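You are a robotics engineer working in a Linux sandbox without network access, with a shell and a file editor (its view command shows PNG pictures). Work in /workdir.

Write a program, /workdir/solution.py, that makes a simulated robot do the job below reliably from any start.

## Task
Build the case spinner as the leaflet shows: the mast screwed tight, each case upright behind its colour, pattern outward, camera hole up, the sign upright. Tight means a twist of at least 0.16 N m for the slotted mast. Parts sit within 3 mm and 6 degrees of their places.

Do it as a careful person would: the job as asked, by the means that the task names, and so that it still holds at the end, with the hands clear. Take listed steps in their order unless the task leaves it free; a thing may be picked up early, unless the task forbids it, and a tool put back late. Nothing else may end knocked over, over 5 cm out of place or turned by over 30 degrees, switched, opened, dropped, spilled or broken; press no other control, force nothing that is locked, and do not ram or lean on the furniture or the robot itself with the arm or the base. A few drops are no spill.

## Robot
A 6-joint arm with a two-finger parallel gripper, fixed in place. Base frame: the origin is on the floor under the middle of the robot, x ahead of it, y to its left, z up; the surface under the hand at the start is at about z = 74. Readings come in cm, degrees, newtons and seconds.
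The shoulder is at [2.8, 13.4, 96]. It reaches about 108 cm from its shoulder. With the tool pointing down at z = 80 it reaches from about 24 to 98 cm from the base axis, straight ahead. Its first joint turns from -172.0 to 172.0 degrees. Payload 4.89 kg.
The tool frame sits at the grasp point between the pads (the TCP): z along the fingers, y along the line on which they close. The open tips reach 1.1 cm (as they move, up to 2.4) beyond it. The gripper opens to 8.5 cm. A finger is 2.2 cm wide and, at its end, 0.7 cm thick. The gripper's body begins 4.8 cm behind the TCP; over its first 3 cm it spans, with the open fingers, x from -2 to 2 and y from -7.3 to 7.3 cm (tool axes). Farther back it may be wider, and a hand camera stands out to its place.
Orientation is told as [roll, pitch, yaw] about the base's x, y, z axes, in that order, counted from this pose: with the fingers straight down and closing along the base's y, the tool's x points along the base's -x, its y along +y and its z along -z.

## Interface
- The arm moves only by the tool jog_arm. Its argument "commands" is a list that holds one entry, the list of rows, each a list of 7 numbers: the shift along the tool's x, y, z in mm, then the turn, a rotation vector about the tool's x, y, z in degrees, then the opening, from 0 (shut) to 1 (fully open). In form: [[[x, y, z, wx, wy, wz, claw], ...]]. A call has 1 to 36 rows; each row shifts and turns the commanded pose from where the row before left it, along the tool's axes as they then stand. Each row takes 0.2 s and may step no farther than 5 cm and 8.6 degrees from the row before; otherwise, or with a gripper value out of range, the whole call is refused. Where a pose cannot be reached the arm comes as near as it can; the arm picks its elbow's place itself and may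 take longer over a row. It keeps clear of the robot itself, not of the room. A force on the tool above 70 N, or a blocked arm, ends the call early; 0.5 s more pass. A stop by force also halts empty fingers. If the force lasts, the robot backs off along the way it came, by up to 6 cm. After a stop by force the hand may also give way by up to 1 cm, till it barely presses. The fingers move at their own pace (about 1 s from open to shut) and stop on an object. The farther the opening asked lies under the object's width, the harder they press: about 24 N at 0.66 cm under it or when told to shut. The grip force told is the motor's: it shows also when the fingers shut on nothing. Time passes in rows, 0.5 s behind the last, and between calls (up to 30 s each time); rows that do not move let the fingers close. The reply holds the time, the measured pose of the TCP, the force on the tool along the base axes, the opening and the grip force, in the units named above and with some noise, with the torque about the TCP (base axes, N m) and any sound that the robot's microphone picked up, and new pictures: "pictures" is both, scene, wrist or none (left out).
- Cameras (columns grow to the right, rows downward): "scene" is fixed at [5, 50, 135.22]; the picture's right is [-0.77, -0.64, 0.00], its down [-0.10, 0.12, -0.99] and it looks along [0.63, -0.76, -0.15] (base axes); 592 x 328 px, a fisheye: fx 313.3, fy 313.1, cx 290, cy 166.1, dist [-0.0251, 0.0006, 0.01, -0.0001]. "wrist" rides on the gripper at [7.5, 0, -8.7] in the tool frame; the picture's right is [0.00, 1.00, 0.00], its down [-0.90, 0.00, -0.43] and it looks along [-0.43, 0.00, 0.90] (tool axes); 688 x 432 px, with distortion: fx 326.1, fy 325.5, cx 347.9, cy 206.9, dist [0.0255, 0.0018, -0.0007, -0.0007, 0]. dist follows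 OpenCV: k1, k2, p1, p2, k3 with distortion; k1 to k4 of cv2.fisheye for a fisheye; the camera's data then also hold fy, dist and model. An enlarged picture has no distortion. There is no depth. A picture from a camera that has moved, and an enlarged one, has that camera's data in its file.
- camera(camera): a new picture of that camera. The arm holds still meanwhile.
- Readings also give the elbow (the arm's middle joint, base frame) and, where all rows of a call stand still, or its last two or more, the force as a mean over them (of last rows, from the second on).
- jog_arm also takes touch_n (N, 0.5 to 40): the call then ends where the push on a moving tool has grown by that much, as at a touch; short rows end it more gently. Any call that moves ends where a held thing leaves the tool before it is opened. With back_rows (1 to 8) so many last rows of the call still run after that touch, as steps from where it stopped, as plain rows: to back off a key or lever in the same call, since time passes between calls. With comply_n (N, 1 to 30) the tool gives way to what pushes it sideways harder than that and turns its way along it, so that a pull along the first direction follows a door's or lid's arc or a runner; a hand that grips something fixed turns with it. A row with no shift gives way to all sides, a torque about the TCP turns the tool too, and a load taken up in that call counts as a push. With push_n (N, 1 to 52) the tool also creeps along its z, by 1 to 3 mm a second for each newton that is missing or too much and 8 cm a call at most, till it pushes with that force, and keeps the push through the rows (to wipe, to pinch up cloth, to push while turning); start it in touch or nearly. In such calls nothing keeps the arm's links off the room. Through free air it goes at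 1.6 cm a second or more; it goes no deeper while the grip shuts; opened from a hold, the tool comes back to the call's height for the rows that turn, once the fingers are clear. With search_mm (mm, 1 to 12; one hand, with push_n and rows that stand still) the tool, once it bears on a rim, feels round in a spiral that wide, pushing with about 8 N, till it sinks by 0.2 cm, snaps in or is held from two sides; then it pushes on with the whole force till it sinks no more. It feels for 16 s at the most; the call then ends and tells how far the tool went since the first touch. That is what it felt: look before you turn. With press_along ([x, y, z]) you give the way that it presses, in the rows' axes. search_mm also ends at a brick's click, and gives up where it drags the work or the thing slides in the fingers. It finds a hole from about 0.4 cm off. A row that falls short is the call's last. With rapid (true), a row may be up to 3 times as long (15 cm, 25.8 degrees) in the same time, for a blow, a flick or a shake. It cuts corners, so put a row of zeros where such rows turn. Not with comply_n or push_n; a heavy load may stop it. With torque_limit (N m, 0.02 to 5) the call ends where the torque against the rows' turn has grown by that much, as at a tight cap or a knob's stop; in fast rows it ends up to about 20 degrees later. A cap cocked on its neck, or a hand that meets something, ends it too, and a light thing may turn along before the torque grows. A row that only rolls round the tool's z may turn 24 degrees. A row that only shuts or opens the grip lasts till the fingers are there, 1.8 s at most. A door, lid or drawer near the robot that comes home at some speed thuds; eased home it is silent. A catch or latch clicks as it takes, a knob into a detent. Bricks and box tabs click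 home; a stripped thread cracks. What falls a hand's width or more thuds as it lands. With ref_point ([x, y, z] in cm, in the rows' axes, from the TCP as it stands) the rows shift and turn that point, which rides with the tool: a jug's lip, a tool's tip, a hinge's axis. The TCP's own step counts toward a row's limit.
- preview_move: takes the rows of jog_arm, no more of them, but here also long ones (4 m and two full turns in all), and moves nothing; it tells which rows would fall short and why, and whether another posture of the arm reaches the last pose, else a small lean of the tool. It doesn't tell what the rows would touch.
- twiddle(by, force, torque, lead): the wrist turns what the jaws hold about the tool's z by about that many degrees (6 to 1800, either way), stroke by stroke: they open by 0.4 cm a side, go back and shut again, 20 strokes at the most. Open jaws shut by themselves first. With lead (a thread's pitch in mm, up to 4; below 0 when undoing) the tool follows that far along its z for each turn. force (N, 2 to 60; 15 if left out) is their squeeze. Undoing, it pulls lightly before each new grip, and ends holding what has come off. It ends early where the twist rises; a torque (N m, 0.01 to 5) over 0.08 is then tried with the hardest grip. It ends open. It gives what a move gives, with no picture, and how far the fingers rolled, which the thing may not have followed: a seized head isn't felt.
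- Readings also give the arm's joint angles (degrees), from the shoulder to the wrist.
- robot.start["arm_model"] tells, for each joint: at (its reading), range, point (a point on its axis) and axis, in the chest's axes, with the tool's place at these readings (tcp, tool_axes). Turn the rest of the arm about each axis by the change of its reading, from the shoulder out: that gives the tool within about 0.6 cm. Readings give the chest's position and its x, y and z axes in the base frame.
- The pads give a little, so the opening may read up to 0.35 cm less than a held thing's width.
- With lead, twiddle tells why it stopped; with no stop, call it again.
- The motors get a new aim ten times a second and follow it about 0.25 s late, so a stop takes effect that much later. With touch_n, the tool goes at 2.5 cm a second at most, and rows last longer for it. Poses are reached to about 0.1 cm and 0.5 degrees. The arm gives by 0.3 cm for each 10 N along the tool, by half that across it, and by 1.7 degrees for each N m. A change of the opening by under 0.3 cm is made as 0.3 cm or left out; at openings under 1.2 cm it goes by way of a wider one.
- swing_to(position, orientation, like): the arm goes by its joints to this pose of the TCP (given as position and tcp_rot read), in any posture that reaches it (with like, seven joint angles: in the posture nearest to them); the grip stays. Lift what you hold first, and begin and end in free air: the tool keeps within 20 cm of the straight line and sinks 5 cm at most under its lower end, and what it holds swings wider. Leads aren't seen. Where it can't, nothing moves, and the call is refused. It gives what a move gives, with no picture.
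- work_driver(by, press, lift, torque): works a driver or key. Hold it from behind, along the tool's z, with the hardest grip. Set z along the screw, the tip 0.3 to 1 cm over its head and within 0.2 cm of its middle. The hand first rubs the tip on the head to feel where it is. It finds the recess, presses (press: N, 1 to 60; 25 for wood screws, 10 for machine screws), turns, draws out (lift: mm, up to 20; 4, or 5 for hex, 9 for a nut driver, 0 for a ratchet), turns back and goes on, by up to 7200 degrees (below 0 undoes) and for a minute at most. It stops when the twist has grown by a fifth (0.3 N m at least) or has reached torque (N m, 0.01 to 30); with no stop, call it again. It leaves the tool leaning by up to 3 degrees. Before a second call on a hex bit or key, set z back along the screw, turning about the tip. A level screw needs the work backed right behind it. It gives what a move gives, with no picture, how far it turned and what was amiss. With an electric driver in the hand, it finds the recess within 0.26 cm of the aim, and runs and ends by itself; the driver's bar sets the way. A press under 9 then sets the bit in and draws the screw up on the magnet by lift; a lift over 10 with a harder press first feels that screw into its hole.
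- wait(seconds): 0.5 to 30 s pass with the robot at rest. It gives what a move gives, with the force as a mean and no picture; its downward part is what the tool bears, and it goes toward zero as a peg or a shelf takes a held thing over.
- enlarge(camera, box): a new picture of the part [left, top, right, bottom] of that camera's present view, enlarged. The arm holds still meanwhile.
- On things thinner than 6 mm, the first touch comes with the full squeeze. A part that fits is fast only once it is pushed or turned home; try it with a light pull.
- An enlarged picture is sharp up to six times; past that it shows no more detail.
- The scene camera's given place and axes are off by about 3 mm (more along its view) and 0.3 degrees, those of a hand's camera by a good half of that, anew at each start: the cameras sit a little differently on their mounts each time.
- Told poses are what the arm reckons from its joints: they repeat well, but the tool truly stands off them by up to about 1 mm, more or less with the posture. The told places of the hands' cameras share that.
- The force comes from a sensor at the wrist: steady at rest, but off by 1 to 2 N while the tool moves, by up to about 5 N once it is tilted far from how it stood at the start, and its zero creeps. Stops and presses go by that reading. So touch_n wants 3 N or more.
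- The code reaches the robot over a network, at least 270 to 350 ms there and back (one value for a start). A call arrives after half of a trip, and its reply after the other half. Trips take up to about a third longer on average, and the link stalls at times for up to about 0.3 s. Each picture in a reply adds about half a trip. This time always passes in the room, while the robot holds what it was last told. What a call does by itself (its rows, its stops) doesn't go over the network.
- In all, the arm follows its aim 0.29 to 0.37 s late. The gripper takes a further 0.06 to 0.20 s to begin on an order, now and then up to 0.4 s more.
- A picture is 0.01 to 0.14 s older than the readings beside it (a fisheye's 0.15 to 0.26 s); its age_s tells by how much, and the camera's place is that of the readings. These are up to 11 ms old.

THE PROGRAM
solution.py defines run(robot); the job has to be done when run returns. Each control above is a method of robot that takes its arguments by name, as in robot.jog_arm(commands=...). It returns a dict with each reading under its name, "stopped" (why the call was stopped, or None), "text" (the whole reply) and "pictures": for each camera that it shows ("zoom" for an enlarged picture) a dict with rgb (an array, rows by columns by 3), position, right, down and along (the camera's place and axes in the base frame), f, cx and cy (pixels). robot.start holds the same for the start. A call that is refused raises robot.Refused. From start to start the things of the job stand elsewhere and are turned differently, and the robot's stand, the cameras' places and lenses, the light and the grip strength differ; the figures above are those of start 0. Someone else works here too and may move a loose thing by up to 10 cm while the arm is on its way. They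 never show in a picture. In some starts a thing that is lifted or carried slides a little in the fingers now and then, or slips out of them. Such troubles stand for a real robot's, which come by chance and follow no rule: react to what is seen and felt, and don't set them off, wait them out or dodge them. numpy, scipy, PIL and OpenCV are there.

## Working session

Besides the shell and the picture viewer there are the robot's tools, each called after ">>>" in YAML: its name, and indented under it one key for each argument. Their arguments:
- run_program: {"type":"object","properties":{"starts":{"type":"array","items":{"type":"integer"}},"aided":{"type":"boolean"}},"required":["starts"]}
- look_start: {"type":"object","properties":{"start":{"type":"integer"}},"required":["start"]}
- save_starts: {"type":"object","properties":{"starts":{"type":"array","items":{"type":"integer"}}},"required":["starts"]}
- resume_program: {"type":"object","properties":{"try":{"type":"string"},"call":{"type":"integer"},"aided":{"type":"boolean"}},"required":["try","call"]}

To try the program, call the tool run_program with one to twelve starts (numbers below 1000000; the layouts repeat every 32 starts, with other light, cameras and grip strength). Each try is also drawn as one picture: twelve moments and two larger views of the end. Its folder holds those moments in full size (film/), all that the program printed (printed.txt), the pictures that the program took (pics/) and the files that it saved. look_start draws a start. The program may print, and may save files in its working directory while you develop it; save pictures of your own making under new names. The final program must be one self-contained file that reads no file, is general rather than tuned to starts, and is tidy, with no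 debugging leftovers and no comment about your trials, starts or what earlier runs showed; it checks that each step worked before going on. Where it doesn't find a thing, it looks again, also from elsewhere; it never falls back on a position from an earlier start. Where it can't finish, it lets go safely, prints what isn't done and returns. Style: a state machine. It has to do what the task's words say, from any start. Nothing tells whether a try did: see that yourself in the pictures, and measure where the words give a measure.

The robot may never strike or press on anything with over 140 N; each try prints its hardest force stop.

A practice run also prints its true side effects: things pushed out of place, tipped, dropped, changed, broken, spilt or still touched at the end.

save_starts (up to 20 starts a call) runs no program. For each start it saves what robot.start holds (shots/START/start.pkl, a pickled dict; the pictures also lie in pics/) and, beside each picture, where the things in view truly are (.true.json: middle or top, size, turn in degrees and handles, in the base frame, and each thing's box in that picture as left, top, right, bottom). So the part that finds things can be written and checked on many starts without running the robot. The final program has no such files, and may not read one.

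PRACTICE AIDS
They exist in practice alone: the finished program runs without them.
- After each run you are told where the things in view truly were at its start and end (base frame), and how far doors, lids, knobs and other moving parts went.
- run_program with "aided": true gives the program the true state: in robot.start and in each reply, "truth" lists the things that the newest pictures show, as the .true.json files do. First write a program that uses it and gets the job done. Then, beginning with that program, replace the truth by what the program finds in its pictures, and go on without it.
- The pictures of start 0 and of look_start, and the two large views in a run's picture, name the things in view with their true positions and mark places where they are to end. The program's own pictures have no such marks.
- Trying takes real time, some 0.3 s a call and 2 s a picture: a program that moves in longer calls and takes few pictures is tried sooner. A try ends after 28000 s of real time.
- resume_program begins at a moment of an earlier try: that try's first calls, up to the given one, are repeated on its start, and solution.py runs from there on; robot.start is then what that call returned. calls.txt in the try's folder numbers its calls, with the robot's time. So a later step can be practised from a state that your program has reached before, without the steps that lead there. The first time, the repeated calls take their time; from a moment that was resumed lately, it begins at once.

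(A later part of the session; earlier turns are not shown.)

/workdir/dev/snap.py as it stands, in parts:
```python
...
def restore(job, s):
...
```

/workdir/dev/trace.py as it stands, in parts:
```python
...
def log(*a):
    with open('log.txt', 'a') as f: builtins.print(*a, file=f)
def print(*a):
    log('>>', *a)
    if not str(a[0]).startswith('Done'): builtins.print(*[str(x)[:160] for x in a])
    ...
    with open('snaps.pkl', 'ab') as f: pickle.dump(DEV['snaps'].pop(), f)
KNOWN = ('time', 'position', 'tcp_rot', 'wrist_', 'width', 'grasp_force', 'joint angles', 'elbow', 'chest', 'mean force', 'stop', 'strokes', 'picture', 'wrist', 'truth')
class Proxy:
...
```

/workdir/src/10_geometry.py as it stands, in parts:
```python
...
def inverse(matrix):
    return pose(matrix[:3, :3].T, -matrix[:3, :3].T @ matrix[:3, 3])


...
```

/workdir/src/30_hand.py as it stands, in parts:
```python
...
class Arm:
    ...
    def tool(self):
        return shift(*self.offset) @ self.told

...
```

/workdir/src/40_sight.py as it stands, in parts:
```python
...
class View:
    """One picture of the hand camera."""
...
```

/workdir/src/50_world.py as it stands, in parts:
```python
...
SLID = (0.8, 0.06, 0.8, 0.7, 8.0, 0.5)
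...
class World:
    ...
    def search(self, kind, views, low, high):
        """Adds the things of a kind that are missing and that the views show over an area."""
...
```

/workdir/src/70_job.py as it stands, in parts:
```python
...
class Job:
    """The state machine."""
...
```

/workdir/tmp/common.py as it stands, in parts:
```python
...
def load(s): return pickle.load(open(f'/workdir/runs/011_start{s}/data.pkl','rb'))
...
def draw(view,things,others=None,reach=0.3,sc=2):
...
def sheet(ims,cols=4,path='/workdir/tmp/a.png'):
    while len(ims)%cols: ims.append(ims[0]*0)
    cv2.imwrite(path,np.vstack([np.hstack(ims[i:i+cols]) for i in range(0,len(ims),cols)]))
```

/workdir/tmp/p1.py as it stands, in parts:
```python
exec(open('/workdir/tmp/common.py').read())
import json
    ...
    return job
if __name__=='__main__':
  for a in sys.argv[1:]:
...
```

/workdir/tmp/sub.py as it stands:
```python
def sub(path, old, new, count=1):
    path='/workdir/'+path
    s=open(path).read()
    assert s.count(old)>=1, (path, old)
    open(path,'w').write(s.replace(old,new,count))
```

```bash
cd /workdir; awk '/plan the green case/{f=1} f' runs/013_start4/log.txt | head -42 | cut -c1-190; echo; grep -B12 -A8 "cannot be put in" runs/013_start7/log.txt | cut -c1-190;  grep -A12 "slipped out" runs/013_start7/log.txt | cut -c1-190
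```

```text
  plan the green case in its holder cost=0.4 from [ 75.76 -15.34  82.42] upright att=[ -0.23  -1.82 -90.17] to att=[-0.01  0.17  1.05] tcp=[-3.25  0.   15.01] w=1.14 open=3.1
REACH call=227 t=626 cpu=40
    [228] ["joints allow a turn about the tool's z of: [170.0, -170.0]"]
    [229] ['taken']
    [230] ["joints allow a turn about the tool's z of: [100.0, -240.0]"]
    [231] ['taken']
  fit[231] green case SEATED s=0.91 n=182 d=[-0.03 -0.03  0.12] r=[-0.2 -0.1 -0.2] err [0.  0.2 0.2] dyaw -0.3 tilt 2.8/93
  at pick: err [0.02 0.15 0.08] dyaw -0.1 tilt 3.0/93
TAKE call=231 t=634 cpu=40
    [232] ["joints allow a turn about the tool's z of: [100.0, -240.0]"]
    [233] ["joints allow a turn about the tool's z of: [100.0, -240.0]"]
    [234] jog_arm t=644 p=[75.36, -12.17, 89.84] F=[-0.5, 0.2, 1.0] w=3.13  ["joints allow a turn about the tool's z of: [100.0, -240.0]"]
    [235] ['taken']
  fit[235] green case AT_HAND s=0.88 n=167 d=[ 0.04 -0.06 -0.  ] r=[-0.1  0.   0.3] err [-0.03  0.11  0.08] dyaw 0.2 tilt 2.9/93
    [236] ["joints allow a turn about the tool's z of: [100.0, -240.0]"]
    [237] ["joints allow a turn about the tool's z of: [100.0, -240.0]"]
  width 1.16
CARRY call=237 t=649 cpu=40
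    [238] ["joints allow a turn about the tool's z of: [170.0, -170.0]"]
SEAT call=238 t=657 cpu=41
    [239] ['taken']
  fit[239] green case GRIPPED s=0.61 n=89 d=[-0.04  0.11  0.  ] r=[ 0.  -0.  -0.3] err [0.05 0.1  0.18] dyaw -1.0 tilt 0.1/90
  fit[239] green case SLID s=0.71 n=91 d=[-0.24  0.04  0.95] r=[-0.7 -0.7 -0.5] err [ 0.34  0.14 -0.73] dyaw -0.7 tilt 1.0/90
  fit[239] disc ON_THE_POST s=0.85 n=255 d=[-0.02  0.07 -0.  ] r=[-0.   0.   0.5] err [0.   0.13 0.11] dyaw -0.4 tilt 0.2/0
  fit[239] holder BUILT_IN s=0.45 n=45 d=[-0.    0.05 -0.  ] r=[ 0.1 -0.   0.3] err [-0.04  0.18  0.2 ] dyaw -0.2 tilt 0.2/0
>> Trouble in state SEAT: the holder is not where it was
RECOVER call=239 t=657 cpu=41
CARRY call=239 t=657 cpu=41
    [240] ["joints allow a turn about the tool's z of: [100.0, -240.0]"]
SET_DOWN call=240 t=665 cpu=41
    [241] ['taken']
  fit[241] green case GRIPPED s=0.87 n=93 d=[ 0.11 -0.01  0.  ] r=[ 0.1  0.3 -0.1] err [ 0.   -0.09 -0.75] dyaw -0.0 tilt 1.8/92
  fit[241] green case SLID s=0.87 n=94 d=[ 0.08 -0.   -0.19] r=[ 0.2  0.7 -0.2] err [ 0.01 -0.07 -0.58] dyaw 0.1 tilt 1.9/92
    [242] ["joints allow a turn about the tool's z of: [100.0, -240.0]"]
    [243] jog_arm t=670 p=[75.69, -11.94, 92.34] F=[-0.8, 0.6, 0.5] w=1.16 stopped in row 13: TOUCH ["joints allow a turn about the tool's z of: [100.0, -240.0]"]
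  height 1.43 off=[ 0.12 -0.17]
    [244] ["joints allow a turn about the tool's z of: [100.0, -240.0]"]
    [245] ["joints allow a turn about the tool's z of: [100.0, -240.0]"]
    [246] ["joints allow a turn about the tool's z of: [100.0, -240.0]"]
CHOOSE call=246 t=676 cpu=41
  plan the green case in its holder cost=0.4 from [ 75.98 -15.45  83.91] upright att=[ -0.57  -2.24 -90.17] to att=[-0.01  0.17  1.58] tcp=[-3.25  0.   15.01] w=1.14 open=3.1
REACH call=246 t=676 cpu=41

  fit[215] holder AT_HAND s=0.73 n=100 d=[-0.04 -0.06 -0.  ] r=[ 0.1  0.  -0.5] err [ 0.1   0.07 -0.42] dyaw -0.9 tilt 1.1/0
    [216] ["joints allow a turn about the tool's z of: [100.0, -240.0]"]
    [217] ["joints allow a turn about the tool's z of: [100.0, -240.0]"]
  width 0.27
CARRY call=217 t=618 cpu=41
    [218] ["joints allow a turn about the tool's z of: [270.0, -80.0]"]
    [219] ["joints allow a turn about the tool's z of: [270.0, -70.0]"]
SEAT call=219 t=629 cpu=41
    [220] ['taken']
  fit[220] holder GRIPPED s=0.78 n=67 d=[-0.19 -0.03 -0.01] r=[ 0.1 -0.2 -0.1] err [ 0.19  0.29 -0.36] dyaw -0.3 tilt 0.2/0
  fit[220] holder SLID s=0.88 n=68 d=[-0.08 -0.03 -0.42] r=[ 0.  -0.2 -0.1] err [0.19 0.07 0.01] dyaw -0.3 tilt 0.3/0
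  fit[220] disc ON_THE_POST s=0.74 n=249 d=[ 0.04 -0.04 -0.  ] r=[ 0.  -0.   0.1] err [ 0.22  0.07 -0.03] dyaw -0.1 tilt 0.2/0
>> Trouble in state SEAT: the holder cannot be put in as it is held
RECOVER call=220 t=629 cpu=41
CARRY call=220 t=629 cpu=41
    [221] jog_arm t=639 p=[65.97, -9.18, 91.92] F=[-0.4, 0.0, -0.1] w=0.0 stopped in row 36: the held thing left the tool ["joints allow a turn about the tool's z of: [110.0, -230.0]", 'hear
>> Trouble in state CARRY: the holder slipped out of the fingers
RECOVER call=221 t=639 cpu=42
    [222] ["joints allow a turn about the tool's z of: [110.0, -230.0]"]
CHOOSE call=222 t=640 cpu=42
SEARCH call=222 t=640 cpu=42
>> Trouble in state CARRY: the holder slipped out of the fingers
RECOVER call=221 t=639 cpu=42
    [222] ["joints allow a turn about the tool's z of: [110.0, -230.0]"]
CHOOSE call=222 t=640 cpu=42
SEARCH call=222 t=640 cpu=42
    [223] ["joints allow a turn about the tool's z of: [110.0, -230.0]"]
    [224] ["joints allow a turn about the tool's z of: [110.0, -230.0]"]
    [225] ['taken']
    [226] ["joints allow a turn about the tool's z of: [200.0, -140.0]"]
    [227] ['taken']
    [228] ["joints allow a turn about the tool's z of: [280.0, -60.0]"]
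    [229] ['taken']
  missing [] cam [-0.02 -0.09  0.09] [-0.12  0.17  0.05]
```

View /workdir/runs/013_start22/film.png

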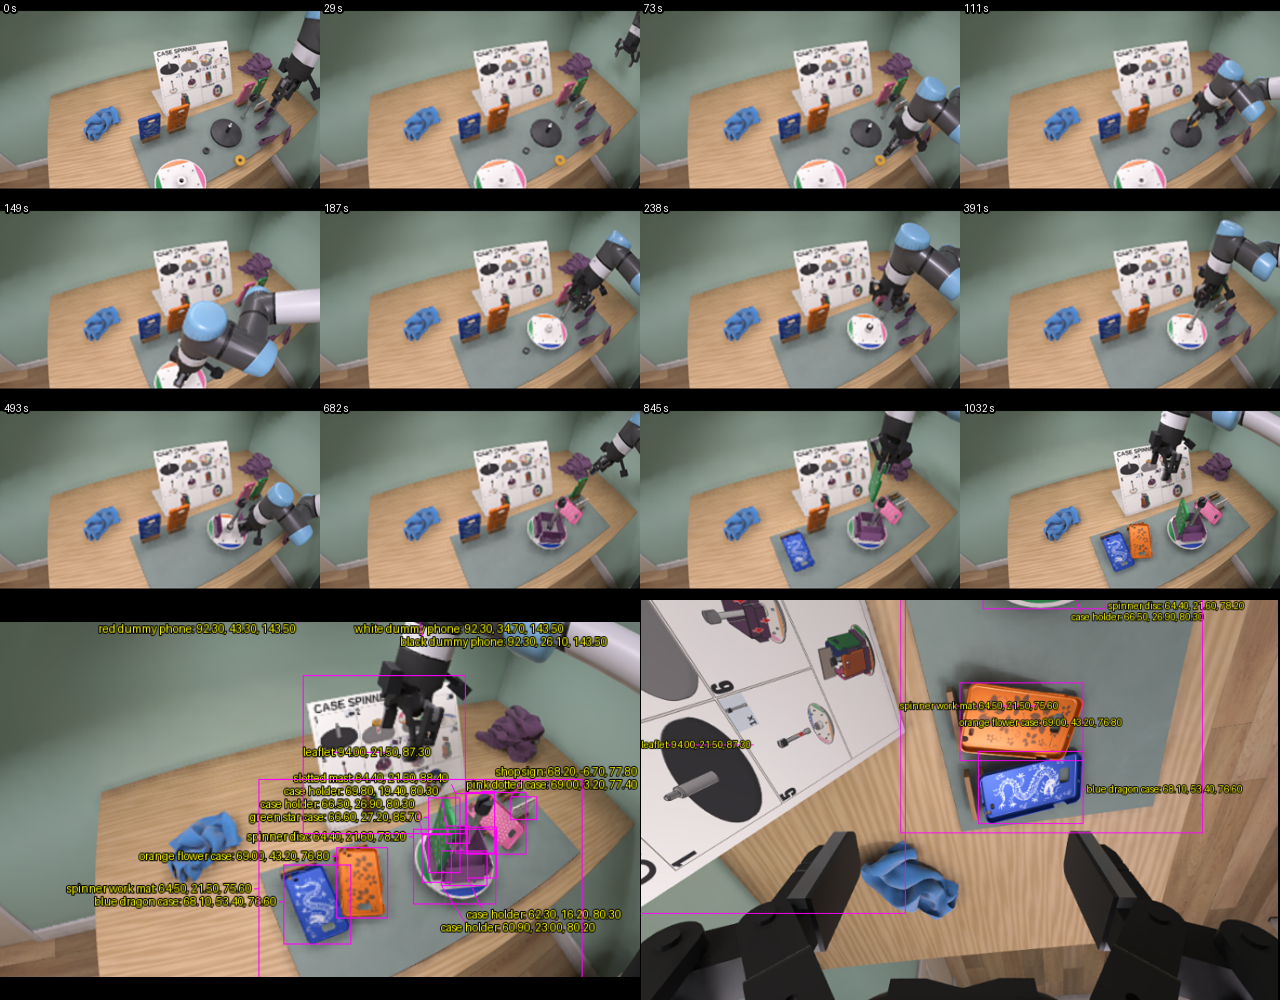

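```bash
cd /workdir; sed -i "s/KNOWN = ('time',/KNOWN = ('joints allow', 'taken', 'time',/" dev/trace.py; cat > tmp/rv.py <<'E'
exec(open('/workdir/tmp/common.py').read()); exec(open('/workdir/dev/snap.py').read())
import json,os,functools
class Rb:
    class Refused(Exception): pass
    start=pickle.load(open('/workdir/shots/0/start.pkl','rb'))
@functools.cache
def snaps(run):
    out=[]
    with open(f'/workdir/runs/{run}/snaps.pkl','rb') as f:
        while True:
            try: out.append(pickle.load(f))
            except EOFError: return out
def picture(run,call):
    p=glob.glob(f'/workdir/runs/{run}/pics/{call:03d}_*.png')[0]
    d=json.load(open(p[:-4]+'.json')); d['rgb']=cv2.imread(p)[...,::-1]
    return d
def job_at(run,call,tag='look'):
    s=[s for s in snaps(run) if s['call']==call and s['tag']==tag][0]
    job=Job(Rb()); restore(job,s); return job,s
def at(run,call):
    job,s=job_at(run,call)
    v=View(picture(run,call),job.camera,s['told'],s['width'])
    if job.is_carrying: job.plan.thing.pose=v.tool@inverse(job.plan.grasp.tool)
    return job,v
def looks(run,tag):
    """calls of looks made in a state"""
    out=[]; cur=None
    for s in snaps(run):
        if s['tag']!='look': cur=s['tag']
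        elif cur==tag: out.append(s['call'])
    return out
if __name__=='__main__':
    sc=int(sys.argv[1]); ims=[]
    for a in sys.argv[2:]:
        run,call=a.split(':'); raw=call.endswith('r'); job,v=at(run,int(call.rstrip('r')))
        T=[t for t in job.world.things if not t.is_lost]
        im=draw(v,[] if raw else T,T,sc=sc); cv2.putText(im,a,(5,20),0,0.6,(0,255,255),2); ims.append(im)
    sheet(ims,2 if sc==1 else 1)
E
cat runs/013_start4/pics/239_wrist.json | head -c 600; echo; OMP_NUM_THREADS=1 python tmp/rv.py 2 013_start4:239r 013_start4:239
```

```text
cat: runs/013_start4/pics/239_wrist.json: No such file or directory
Traceback (most recent call last):
  File "/workdir/tmp/rv.py", line 35, in <module>
    run,call=a.split(':'); raw=call.endswith('r'); job,v=at(run,int(call.rstrip('r')))
                                                         ~~^^^^^^^^^^^^^^^^^^^^^^^^^^^
  File "/workdir/tmp/rv.py", line 22, in at
    v=View(picture(run,call),job.camera,s['told'],s['width'])
           ~~~~~~~^^^^^^^^^^
  File "/workdir/tmp/rv.py", line 14, in picture
    p=glob.glob(f'/workdir/runs/{run}/pics/{call:03d}_*.png')[0]
      ~~~~~~~~~~~~~~~~~~~~~~~~~~~~~~~~~~~~~~~~~~~~~~~~~~~~~~~^^^
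IndexError: list index out of range
```

View /workdir/tmp/a.png

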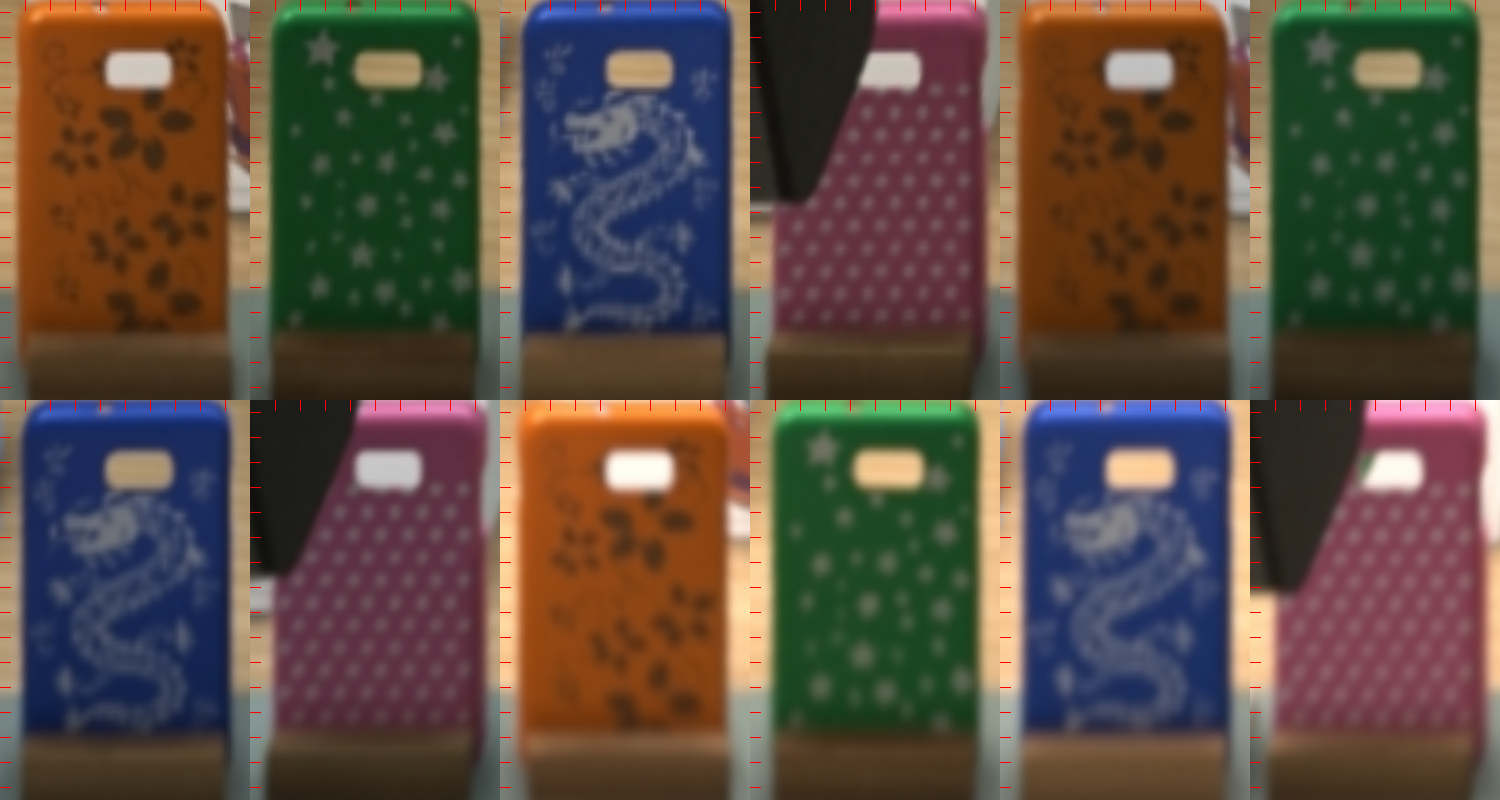

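```bash
cd /workdir; ls runs/013_start4/pics | grep png | tr '\n' ' '; ls runs/013_start4; du -sh runs/013_start4; df -h /workdir | tail -1; cat runs/013_start4/pics/0*wrist.json | head -c 700
```

```text
000_scene.png 000_wrist.png 002_wrist.png 005_wrist.png 007_wrist.png 010_wrist.png 012_wrist.png 015_wrist.png 017_wrist.png 020_wrist.png 022_wrist.png 025_wrist.png 027_wrist.png 030_wrist.png 033_wrist.png 035_wrist.png 041_wrist.png 046_wrist.png 056_wrist.png 059_wrist.png 061_wrist.png 064_wrist.png 069_wrist.png 074_wrist.png 076_wrist.png 078_wrist.png 088_wrist.png 090_wrist.png 093_wrist.png 095_wrist.png 100_wrist.png 105_wrist.png 107_wrist.png 109_wrist.png 118_wrist.png 121_wrist.png 123_wrist.png 125_wrist.png 130_wrist.png 134_wrist.png 136_wrist.png 138_wrist.png 151_wrist.png 153_wrist.png 156_wrist.png 158_wrist.png 162_wrist.png 167_wrist.png 169_wrist.png 176_wrist.png 179_wrist.png 181_wrist.png 183_wrist.png 187_wrist.png 192_wrist.png 194_wrist.png 196_wrist.png 204_wrist.png 206_wrist.png 208_wrist.png 210_wrist.png 215_wrist.png 219_wrist.png 221_wrist.png 223_wrist.png 232_wrist.png 234_wrist.png 236_wrist.png 238_wrist.png 242_wrist.png 248_wrist.png 250_wrist.png 252_wrist.png 261_wrist.png 263_wrist.png 265_wrist.png 267_wrist.png 271_wrist.png 276_wrist.png 278_wrist.png 286_wrist.png 288_wrist.png 290_wrist.png 293_wrist.png 295_wrist.png 297_wrist.png 299_wrist.png 301_wrist.png 303_wrist.png 305_wrist.png 307_wrist.png 309_wrist.png 312_wrist.png 314_wrist.png 316_wrist.png 318_wrist.png 320_wrist.png 322_wrist.png 324_wrist.png 326_wrist.png 328_wrist.png 330_wrist.png 333_wrist.png 335_wrist.png 337_wrist.png 339_wrist.png 341_wrist.png 343_wrist.png 345_wrist.png 347_wrist.png 350_wrist.png 352_wrist.png 354_wrist.png 356_wrist.png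 358_wrist.png 360_wrist.png 362_wrist.png 364_wrist.png 366_wrist.png 368_wrist.png 371_wrist.png 373_wrist.png 375_wrist.png 377_wrist.png 379_wrist.png 381_wrist.png 383_wrist.png 385_wrist.png 387_wrist.png 390_wrist.png 392_wrist.png 394_wrist.png 396_wrist.png 398_wrist.png 400_wrist.png 402_wrist.png 404_wrist.png 406_wrist.png 408_wrist.png 411_wrist.png 413_wrist.png 415_wrist.png calls.txt
film
film.png
log.txt
pics
printed.txt
snaps.pkl
solution.py
62M	runs/013_start4
/dev/vda        252G  2.3G   79G   3% /
{"position": [53.7, 8.62, 118.51], "right": [-0.0018, 1.0, 0.0013], "down": [0.9022, 0.001, 0.4313], "along": [0.4313, 0.0019, -0.9022], "f": 326.1, "cx": 347.9, "cy": 206.9, "fy": 325.5, "dist": [0.0255, 0.0018, -0.0007, -0.0007, 0], "model": "radial", "age_s": 0.05}{"position": [43.64, 10.95, 124.26], "right": [-0.0011, 1.0, 0.0024], "down": [0.793, -0.0007, 0.6093], "along": [0.6093, 0.0026, -0.793], "f": 326.1, "cx": 347.9, "cy": 206.9, "fy": 325.5, "dist": [0.0255, 0.0018, -0.0007, -0.0007, 0], "model": "radial", "age_s": 0.035}{"position": [37.6, 44.83, 112.34], "right": [-0.0034, 1.0, 0.001], "down": [0.7268, 0.0018, 0.6868], "along": [0.6868, 0.0031, -0.7268], "f": 326.1, "cx": 347.9
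```

```bash
cd /workdir; sed -n '1,8p;236,242p' runs/013_start4/calls.txt; wc -l runs/013_start4/calls.txt; python - <<'E'
exec(open('/workdir/tmp/sub.py').read())
sub('tmp/rv.py',"""    p=glob.glob(f'/workdir/runs/{run}/pics/{call:03d}_*.png')[0]
""","""    P=sorted((p for p in glob.glob(f'/workdir/runs/{run}/pics/*.png') if '/000_' not in p),key=lambda p:int(os.path.basename(p).split('_')[0]))
    L=[s['call'] for s in snaps(run) if s['tag']=='look']
    p=P[L.index(call)-len(L)]
""")
E
OMP_NUM_THREADS=1 python tmp/rv.py 1 013_start4:239r 013_start4:239 013_start4:235r 013_start4:235
```

```text
1 1.9 s jog_arm
2 2.2 s camera
3 6.3 s jog_arm
4 6.7 s camera
5 10.7 s jog_arm
6 11.0 s camera
7 14.2 s jog_arm
8 14.6 s camera
236 646.3 s jog_arm
237 648.9 s jog_arm
238 656.8 s jog_arm
239 657.1 s camera
240 665.2 s jog_arm
241 665.5 s camera
242 667.0 s jog_arm
371 runs/013_start4/calls.txt
```

View /workdir/tmp/a.png

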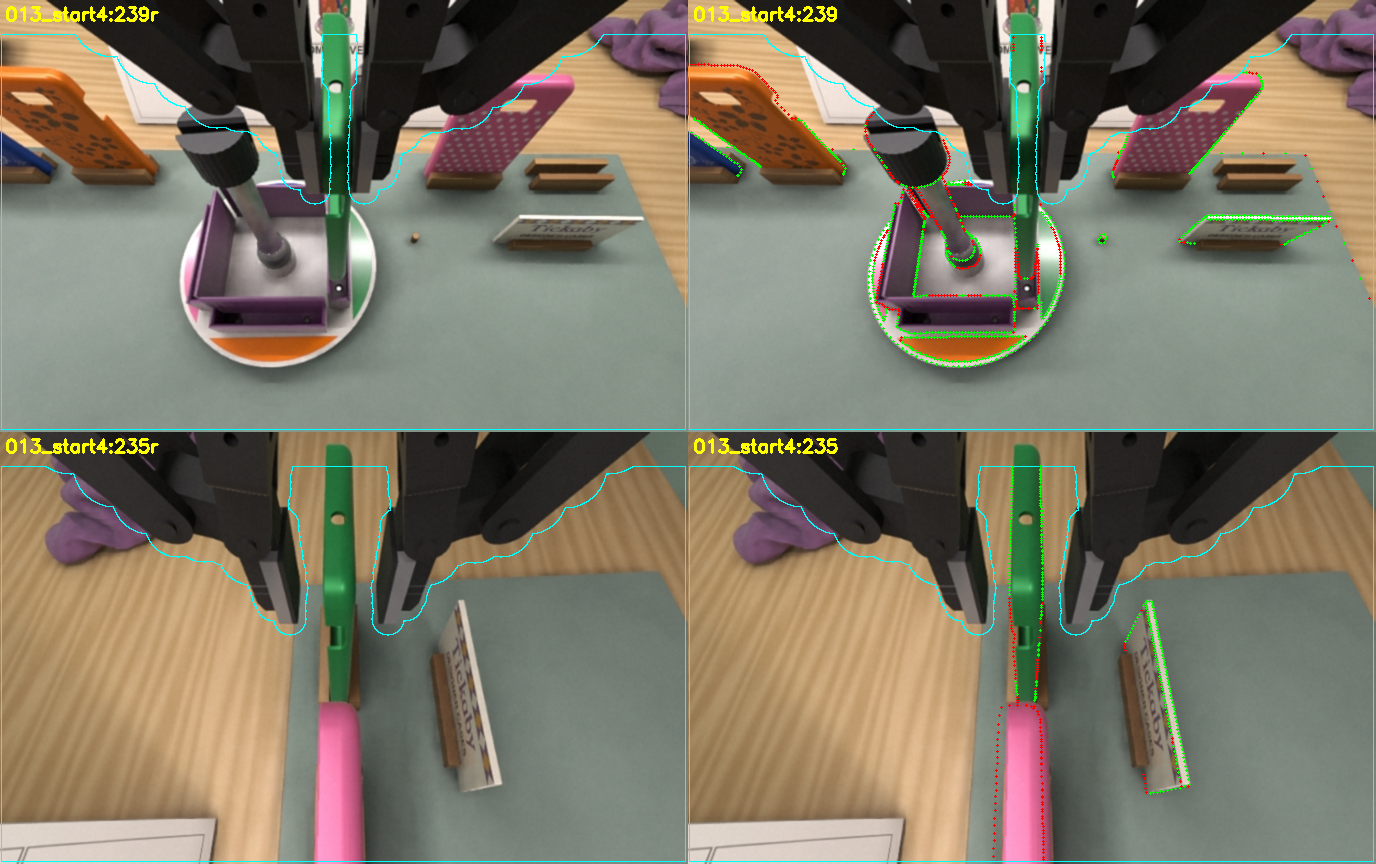

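```bash
cd /workdir; cat > tmp/st.py <<'E'
import sys,re,glob
"""st.py RUNPREFIX: one line per step"""
for d in sorted(glob.glob(f'/workdir/runs/{sys.argv[1]}*')):
    print('==',d.split('/')[-1]); cur=''; firm=None
    for l in open(d+'/log.txt'):
        l=l.rstrip(); m=None
        if l.startswith('  plan'):
            if cur: print(cur)
            cur=re.sub(r'the | on the post| behind| in its holder| in the slot','',l[7:l.index(' cost')])+' c'+re.search(r'cost=(\S+)',l)[1]+(' W' if 'w=0.3' in l else '')
        elif l.startswith('TAKE'): cur+=' @'+re.search(r'call=(\d+)',l)[1]
        elif 'AT_HAND' in l:
            m=re.search(r's=(\S+).*?(err \[.*?\]|$)',l); cur+=f" T{m[1]} {re.sub(' +',' ',m[2][4:])}"
        elif 'GRIPPED' in l: firm=float(re.search(r's=(\S+)',l)[1]); cur+=f' g{firm}'
        elif ' SLID' in l:
            s=float(re.search(r's=(\S+)',l)[1])
            if s>max(firm+.08,.5): cur+=f" SLID{s} "+re.sub(' +',' ',l[l.index('d='):l.index(' err') if ' err' in l else None])
        elif l.startswith('  height'): cur+=' h'+l.split()[1]
        elif l.startswith('  miss ') : cur+=' m'+re.sub(' +',' ',l[l.index('d=')+2:])
        elif l.startswith('  slot'): cur+=l[1:]
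        elif 'Trouble' in l: cur+=' !!'+l.split('state ')[1][:60]
        elif l.startswith('    [') and re.search(r"\['(?!joints|taken|fingers)|, '(?!joints)",l): cur+=' {'+re.sub(r'"joints allow.*?\]",? ?','',l[l.rindex(' [',0,l.index("'")):]).strip()[:110]+'}'
        elif l.startswith('END') or 'Traceback' in l or 'Error' in l: cur+='\n'+l
    print(cur)
E
python tmp/st.py 013 | cut -c1-330 | sed 's/!!SEARCH: the green case cannot be found//g'
```

```text
== 013_start0
ring c2.5 @28 T0.89 [ 0.01 -0.08 -0.02] g0.9 g0.9 g0.9 h0.00 m[-0.02 -0.01 -0.04] a=0.8
disc c0.1 @54 T0.82 [ 0.02 -0.1 -0.1 ] g0.87 g0.87 g0.88 h-0.08 m[ 0.07 0. -0.14] a=0.2
collar c2.7 @80 T0.86 [ 0.06 -0.1 -0.02] g0.78 g0.76 h-0.01 m[-0.02 0.01 -0.03] a=0.4
mast c0.0 @103 T0.78 [ 0.06 -0.13 -0.1 ] g0.89 g0.87 h0.47 m[-0.05 0.02 0.03] a=0.2 slot -85.9 true -87.0
holder green c0.9 @128 T0.89 [ 0.12 -0.21 -0.18] g0.87 h-0.24 m[-0.04 0. -0.14] a=0.7
holder pink c1.2 @149 T0.84 [ 0.01 -0.08 -0.08] g0.81 g0.78 h-0.15 m[ 0.05 -0.02 -0.07] a=0.6
holder blue c2.3 W @173 T0.83 [ 0.08 -0.22 -0.21] g0.83 g0.84 h0.54 g0.8 g0.84 h-0.38 m[-0.03 -0.04 -0.46] a=1.0
holder orange c2.4 W @202 T0.89 [-0.05 -0.17 -0.03] g0.88 g0.87 h-0.08 m[ 0.05 0.04 -0.18] a=1.5
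green case c0.4 @226 T0.91 [-0.04 -0.18 -0.01] g0.64 SLID0.74 d=[-0.2 0.02 0.63] r=[-0.5 0.7 -0.3] !!SEAT: the holder is not where it was g0.89 h1.71
green case c0.4 !!REACH: the green case is not where it was      
END t=946 cpu=66 setbacks=8
== 013_start17
ring c2.5 @28 T0.62 [ 0.17 -0.08 0.01] g0.82 SLID0.9 d=[ 0.33 -0. 0.24] r=[ 0.2 -5.4 0. ] g0.83 h4.68 {['the tool went since the first touch: [-0.09, -0.03, -4.52]']} h0.14 m[-0. -0.02 0.02] a=1.1
disc c0.1 @52 T0.91 [ 0.1 -0.03 -0.19] g0.92 g0.92 g0.91 h-0.11 m[ 0.01 -0.06 -0.11] a=0.0
collar c2.9 @78 T0.83 [ 0.12 -0.05 -0.14] g0.73 g0.69 h-0.00 m[-0.03 0.04 0.02] a=1.0
mast c0.0 @101 T0.76 [ 0.11 -0.07 -0.19] g0.86 g0.86 g0.88 h0.46 m[0. 0.03 0.06] a=0.3 slot -81.5 true -82.0
holder pink c1.0 @129 T0.86 [ 0.16 -0.03 -0.14] g0.75 g0.76 g0.74 h-0.18 m[ 0.06 -0. -0.05] a=0.5
holder green c1.1 @155 T0.91 [ 0.15 -0.06 -0.23] g0.87 g0.86 g0.87 h-0.16 m[-0.06 -0.02 -0.09] a=0.9
holder orange c2.4 W @181 T0.88 [ 0.02 -0.09 -0.19] g0.88 g0.89 g0.56 h-0.12 m[-0.03 0. -0.11] a=1.7
holder blue c2.5 W @207 T0.93 [ 0.06 -0.05 -0.1 ] g0.88 h0.01 m[-0.01 -0.06 -0.29] a=2.8
green case c0.4 @229 T0.89 [ 0.06 -0.06 -0.18] g0.68 !!SEAT: the holder is not where it was g0.79 SLID0.88 d=[-0.06 0.03 0.41] r=[-0.8 0.1 -0.7] h1.91
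green case c0.4 !!REACH: the green case is not where it was      
END t=939 cpu=70 setbacks=8
== 013_start18
ring c2.7 @28 T0.92 [ 0.04 0.05 -0.05] g0.9 g0.9 g0.9 h-0.03 m[-0.02 -0.02 0.03] a=0.6
disc c0.1 @55 T0.91 [ 0.03 0.05 -0.15] g0.93 h-0.10 m[-0.03 0.01 -0.12] a=0.1
collar c2.9 @76 T0.86 [ 0.07 0.07 -0.07] g0.77 g0.77 h-0.03 m[-0.04 -0.02 0.01] a=0.3
mast c0.0 @99 T0.79 [ 0.12 0.08 -0.15] g0.88 g0.89 g0.89 h0.47 m[ 0. -0.04 0.07] a=0.3 slot -78.2 true -80.0
holder pink c1.0 @127 T0.87 [ 0.16 0.04 -0.13] g0.71 SLID0.85 d=[-0.11 -0.02 0.13] r=[-0.1 1.7 -0.1] g0.77 g0.77 h-0.11 m[-0. -0. -0.05] a=0.4
holder green c1.1 @153 T0.88 [ 0.12 0.06 -0.08] g0.85 g0.85 h-0.07 m[-0.04 -0.01 -0.03] a=0.7
holder blue c2.4 W @176 T0.93 [ 0.1 0.01 -0.02] g0.57 g0.85 g0.88 h-0.01 m[-0.05 -0.05 -0.22] a=2.7
holder orange c2.5 W @202 T0.89 [ 0.16 0.09 -0.12] g0.87 h-0.14 m[ 0.04 -0. -0.03] a=1.6
green case c0.4 @223 T0.90 [ 0.14 0.08 -0.12] g0.69 !!SEAT: the holder is not where it was g0.83 h2.45
green case c0.4 !!REACH: the green case is not where it was      
END t=938 cpu=66 setbacks=8
== 013_start22
ring c2.7 @28 T0.77 [-0.1 -0.13 -0.35] g0.88 g0.88 g0.88 h4.05 {['the tool went since the first touch: [0.01, 0.03, -0.34]']} h3.67 g0.43 SLID0.9 d=[-0.13 -0.01 0.1 ] r=[ 0.2 10.1 0. ] g0.9 g0.88 h4.45 {['the tool went since the first touch: [-0.09, 0.05, -4.09]']} h0.33 m[-0.05 0. 0.11] a=0.4
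disc c0.1 @64 T0.87 [-0.09 -0.15 -0.46] g0.96 g0.96 g0.95 h3.43 {['the tool went since the first touch: [-0.08, -0.01, -3.55]']} h-0.13 m[-0.05 -0.01 -0.06] a=0.6
collar c3.1 @91 T0.81 [-0.08 -0.14 -0.4 ] g0.76 g0.79 h1.05 {['the tool went since the first touch: [-0.11, 0.02, -0.84]']} h0.19 m[-0.07 -0.11 0.14] a=0.6
mast c0.0 @115 T0.83 [-0.06 -0.11 -0.47] g0.9 g0.9 g0.91 h0.50 m[-0.07 -0. 0.15] a=0.3 slot -89.8 true -90.0
holder green c1.3 @143 T0.92 [-0.08 -0.16 -0.36] g0.88 g0.87 h-0.09 m[0.04 0.01 0.13] a=0.6
holder pink c1.3 @166 T0.92 [-0. -0.03 -0.39] g0.68 g0.59 g0.65 h-0.10 m[-0.1 0. 0.05] a=0.8
holder orange c2.3 W @192 T0.88 [-0.07 -0.14 -0.39] g0.89 g0.89 g0.89 h-0.18 m[-0.09 -0.04 0.05] a=1.3
holder blue c2.5 W @218 T0.81 [-0.06 0.02 -0.39] g0.84 g0.88 g0.88 h-0.07 m[ 0.11 0.05 -0.04] a=1.3
pink case c0.5 @244 T0.86 [-0.08 -0.09 -0.4 ] g0.73 !!SEAT: the holder is not where it was g0.85 h2.50
pink case c0.5 !!REACH: the pink case is not where it was
blue case c0.7 @274 T0.87 [ 0.05 -0.18 -0.42] g0.63 g0.63 g0.59 SLID0.68 d=[-0.01 -0.07 0.25] r=[0.9 0.2 0.6] h-0.07 m[-0.66 -0.8 0.07] a=3.9 !!CHECK: the blue case in its holder is not in its place
blue case c0.4
blue case c0.4 @304 T0.80 [ 0.09 -0.18 -0.37] g0.64 !!SEAT: the holder is not where it was g0.65 SLID0.81 d=[ 0.04 -0.04 0.86] r=[ 0.2 -0.5 0.5] h1.55
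blue case c0.7 !!REACH: the blue case is not where it was
green case c0.7 @334 T0.82 [ 0.04 -0.15 -0.37] g0.65 SLID0.75 d=[-0.12 -0.05 0.74] r=[0.5 0.2 0.5] g0.81 g0.8 h-0.50 m[-0.01 0.07 0.15] a=3.3
orange case c0.7 @361 T0.76 [-0.06 -0.16 -0.35] g0.19 g0.2 g0.19 h5.26 g0.18 g0.18 g0.19 h5.23 {['the tool went since the first touch: [0.24, 0.02, -0.2]']} h4.97 g0.13 g0.15 g0.12 h5.07 {['the tool went since the first touch: [0.31, -0.01, -0.09]']} h4.90 g0.14 g0.1 g0.1 h5.07 {['the tool went since the first touch: [0.2, -0.07
orange case c0.6 !!REACH: the orange case is not where it was !!CHOOSE: there is no way to put the blue case in its holder
END t=1032 cpu=52 setbacks=8
== 013_start4
ring c2.5 @28 T0.88 [0. 0.05 0.14] g0.89 h-0.13 m[-0.03 0.04 0. ] a=0.6
disc c0.1 @50 T0.87 [-0.05 0.13 0.08] g0.9 g0.9 g0.89 h-0.14 m[ 0. -0.02 -0.17] a=0.1
collar c2.7 @76 T0.82 [-0.12 0.26 0.11] g0.74 g0.74 g0.74 h-0.15 m[ 0.04 -0.09 -0.02] a=0.4
mast c0.0 @102 T0.80 [0.06 0.15 0.07] g0.86 g0.88 g0.87 h0.46 m[-0.07 0.01 0.02] a=0.1 slot -82.4 true -83.0
holder green c1.0 @130 T0.63 [ 0.07 0.06 -0.03] g0.75 SLID0.86 d=[ 0.09 0.04 -0.06] r=[-0.1 -1.7 -0. ] g0.88 h-0.20 m[-0.03 -0.02 -0.2 ] a=0.5
holder pink c1.0 @153 T0.85 [0.05 0.12 0.06] g0.79 g0.76 g0.77 h-0.18 m[ 0.03 -0.02 -0.11] a=0.9
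holder orange c2.5 W @178 T0.89 [-0.03 0.21 0.08] g0.82 g0.87 g0.87 h-0.19 m[ 0.03 0.04 -0.21] a=1.6
holder blue c2.5 W @204 T0.83 [0.01 0.25 0.06] g0.86 g0.86 g0.86 h-0.17 m[ 0.08 -0.07 -0.32] a=2.2
green case c0.4 @231 T0.88 [-0.03 0.11 0.08] g0.61 SLID0.71 d=[-0.24 0.04 0.95] r=[-0.7 -0.7 -0.5] !!SEAT: the holder is not where it was g0.87 h1.43
green case c0.4 !!REACH: the green case is not where it was      
END t=964 cpu=66 setbacks=8
== 013_start7
ring c3.0 @28 T0.81 [0.11 0.02 0.11] g0.9 g0.89 g0.88 h-0.02 m[ 0.04 -0.04 -0.02] a=1.6
disc c0.1 @55 T0.88 [ 0.12 0.08 -0.03] g0.89 g0.89 g0.89 h-0.09 m[ 0.01 -0. -0.14] a=0.1
collar c3.2 @81 T0.60 [0.22 0.03 0.03] g0.64 SLID0.76 d=[ 0.41 -0.03 0.36] r=[ 0.2 -9.8 -0.1] g0.7 g0.74 h-0.01 m[-0.06 0. -0.02] a=0.8
mast c0.0 @107 T0.74 [ 0.16 0.04 -0.02] g0.89 g0.88 g0.89 h0.51 m[-0.01 -0.02 0.04] a=0.4 slot -81.5 true -83.0
holder pink c1.1 @135 T0.87 [0.15 0.1 0.09] g0.78 g0.76 g0.76 h-0.03 m[ 0.03 -0.02 -0.11] a=0.5
holder green c1.1 @162 T0.91 [ 0.19 -0.02 0.02] g0.86 g0.86 g0.86 h-0.01 m[-0.01 -0.01 -0.12] a=0.7
holder orange c2.4 W @188 T0.91 [0.14 0.08 0.06] g0.89 g0.88 h-0.09 m[ 0.02 0.05 -0.16] a=1.6
holder blue c2.5 W @211 T0.73 [ 0.1 0.07 -0.42] g0.78 SLID0.88 d=[-0.08 -0.03 -0.42] r=[ 0. -0.2 -0.1] !!SEAT: the holder cannot be put in as it is held {['heard: thud']} !!CARRY: the holder slipped out of the fingers
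holder blue c2.4 W @233 T0.91 [0.15 0.04 0.01] g0.88 g0.88 h-0.07 m[ 0.03 -0.06 -0.55] a=1.3
green case c0.4 @257 T0.88 [ 0.18 0.03 -0.03] g0.65 SLID0.74 d=[-0.07 0.03 0.59] r=[-0.4 -1.1 -0.3] !!SEAT: the holder is not where it was g0.82 h1.82
green case c0.4 !!REACH: the green case is not where it was    
END t=958 cpu=63 setbacks=8
```

```bash
cd /workdir; awk '/plan the blue case/{f=1} f' runs/013_start22/log.txt | grep -v "joints allow.*\]$\|taken" | head -24 | cut -c1-150; awk '/plan the orange case/{f=1} f' runs/013_start22/log.txt | grep -v "\] \[\"joints allow\|taken" | head -16 | cut -c1-150; python - <<'E'
exec(open('/workdir/tmp/rv.py').read().split("if __name__")[0])
print(looks('013_start22','seat')[-22:], looks('013_start22','check')[-6:])
E
```

```text
  plan the blue case in its holder cost=0.7 from [75.86 53.38 81.95] upright att=[ 9.89 -2.85 90.22] to att=[ 8.58 -4.74 60.38] tcp=[ 3.46  0.   15.  
REACH call=270 t=686 cpu=45
  fit[274] blue case SEATED s=0.91 n=154 d=[ 0.05 -0.05 -0.12] r=[-0.2 -0.8  0.1] err [ 0.02 -0.08 -0.53] dyaw -0.1 tilt 3.1/93
  at pick: err [ 0.04 -0.13 -0.41] dyaw -0.2 tilt 3.3/93
TAKE call=274 t=696 cpu=45
  fit[278] blue case AT_HAND s=0.87 n=160 d=[ 0.05  0.01 -0.01] r=[-0. -0. -0.] err [ 0.05 -0.18 -0.42] dyaw -0.2 tilt 3.3/93
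  width 1.15
CARRY call=280 t=710 cpu=45
SEAT call=281 t=717 cpu=45
  fit[282] blue case GRIPPED s=0.63 n=100 d=[ 0.05 -0.12  0.01] r=[0.2 0.1 0.3] err [-0.18 -0.21 -0.29] dyaw 0.6 tilt 0.5/91
  fit[282] blue case SLID s=0.62 n=102 d=[-0.17 -0.06  0.3 ] r=[0.8 0.8 0.6] err [-0.07 -0.08 -0.58] dyaw 0.3 tilt 1.3/91
  fit[282] disc ON_THE_POST s=0.92 n=284 d=[-0.   -0.02 -0.  ] r=[-0.  -0.   0.1] err [-0.1  -0.11 -0.48] dyaw 0.5 tilt 0.2/0
  fit[282] holder BUILT_IN s=0.62 n=57 d=[ 0.    0.02 -0.  ] r=[ 0.2  0.  -0.8] err [-0.04 -0.06 -0.38] dyaw -0.3 tilt 0.2/0
  fit[284] blue case GRIPPED s=0.63 n=107 d=[ 0.04 -0.12  0.01] r=[0.3 0.1 0.3] err [-0.09 -0.14 -0.27] dyaw 0.6 tilt 0.5/91
  fit[284] blue case SLID s=0.66 n=107 d=[-0.07 -0.06  0.36] r=[0.9 0.3 0.5] err [ 0.   -0.04 -0.61] dyaw 0.3 tilt 0.9/91
  fit[284] disc ON_THE_POST s=0.90 n=260 d=[-0.03 -0.01 -0.  ] r=[-0.  -0.  -0.4] err [-0.07 -0.12 -0.49] dyaw 0.2 tilt 0.2/0
  fit[284] holder BUILT_IN s=0.71 n=57 d=[-0.01  0.03 -0.  ] r=[0.2 0.  0.1] err [ 0.03 -0.04 -0.38] dyaw -0.6 tilt 0.3/0
  fit[286] blue case GRIPPED s=0.59 n=99 d=[ 0.04 -0.12  0.01] r=[0.2 0.1 0.3] err [-0.1  -0.19 -0.27] dyaw 0.6 tilt 0.5/91
  fit[286] blue case SLID s=0.68 n=102 d=[-0.01 -0.07  0.25] r=[0.9 0.2 0.6] err [-0.01 -0.15 -0.51] dyaw 0.2 tilt 0.8/91
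  fit[286] disc ON_THE_POST s=0.92 n=281 d=[-0.   -0.01 -0.  ] r=[-0.  -0.   0.1] err [-0.07 -0.11 -0.49] dyaw 0.3 tilt 0.2/0
  fit[286] holder BUILT_IN s=0.68 n=61 d=[ 0.03 -0.   -0.  ] r=[ 0.2  0.  -0. ] err [ 0.01 -0.06 -0.39] dyaw -0.5 tilt 0.5/0
  height -0.07 off=[0.13 0.14]
CHECK call=291 t=735 cpu=46
  fit[296] blue case SEATED s=0.63 n=270 d=[-0.59 -0.77  0.14] r=[-1.2  3.   0.8] err [-0.23  0.24 -0.49] dyaw 1.2 tilt 2.8/93
  plan the orange case in its holder cost=0.7 from [75.81 41.34 81.92] upright att=[ -0.32  -2.22 -90.51] to att=[-0.11  0.21 58.33] tcp=[-3.25  0.   
REACH call=357 t=874 cpu=49
  fit[361] orange case SEATED s=0.82 n=186 d=[ 0.   -0.01 -0.21] r=[ 0.   0.1 -0. ] err [-0.05 -0.16 -0.56] dyaw 0.1 tilt 2.8/93
  at pick: err [-0.05 -0.15 -0.35] dyaw 0.2 tilt 2.8/93
TAKE call=361 t=882 cpu=49
    [364] jog_arm t=891 p=[75.26, 44.73, 89.37] F=[0.0, -0.2, 0.7] w=3.16  ["joints allow a turn about the tool's z of: [60.0, -290.0]"]
  fit[365] orange case AT_HAND s=0.76 n=175 d=[ 0.01 -0.01 -0.  ] r=[ 0.  -0.  -0.1] err [-0.06 -0.16 -0.35] dyaw 0.0 tilt 2.8/93
  width 1.15
CARRY call=367 t=896 cpu=49
SEAT call=369 t=907 cpu=49
  fit[370] orange case GRIPPED s=0.19 n=60 d=[ 0.01  0.02 -0.  ] r=[-0. -0.  0.] err [ 0.1  -0.12 -0.22] dyaw -0.7 tilt 0.2/91
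  fit[370] orange case SLID s=0.33 n=83 d=[0.08 0.03 0.64] r=[-0.5  0.1 -0.2] err [-0.03 -0.15 -0.87] dyaw -0.5 tilt 0.7/91
  fit[370] disc ON_THE_POST s=0.76 n=246 d=[0.   0.04 0.  ] r=[ 0. -0. -0.] err [-0.05 -0.19 -0.49] dyaw 0.3 tilt 0.2/0
  fit[370] holder BUILT_IN s=0.52 n=41 d=[-0.07  0.07 -0.  ] r=[ 0.  0. -0.] err [-0.2  -0.15 -0.4 ] dyaw -0.7 tilt 0.3/0
  fit[372] orange case GRIPPED s=0.20 n=67 d=[-0.01  0.03  0.  ] r=[-0.2 -0.   0. ] err [ 0.06 -0.13 -0.25] dyaw -0.7 tilt 0.2/91
  fit[372] orange case SLID s=0.31 n=86 d=[0.04 0.03 0.65] r=[-0.5  0.2 -0.2] err [-0.04 -0.18 -0.92] dyaw -0.5 tilt 0.7/91
[228, 230, 252, 282, 284, 286, 312, 343, 345, 347, 370, 372, 374, 377, 379, 381, 386, 388, 390, 395, 397, 399] [238, 240, 294, 296, 355, 357]
```

```bash
cd /workdir; cat > tmp/z.py <<'E'
exec(open('/workdir/tmp/rv.py').read().split("if __name__")[0])
# z.py RUN:CALL ... zoomed centre strips, raw and with outline of the part at hand
ims=[]
for a in sys.argv[1:]:
    run,call=a.split(':'); job,v=at(run,int(call)); T=[t for t in job.world.things if not t.is_lost]
    for th in ([],[job.plan.thing]):
        im=draw(v,th,T,sc=2)[:760,688-110:688+110].copy(); cv2.putText(im,a[4:],(5,20),0,0.5,(0,255,255),2); ims.append(im)
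sheet(ims,min(6,len(ims)))
E
OMP_NUM_THREADS=1 python tmp/z.py 013_start22:282 013_start22:370 013_start4:239
```

```text
(no output)
```

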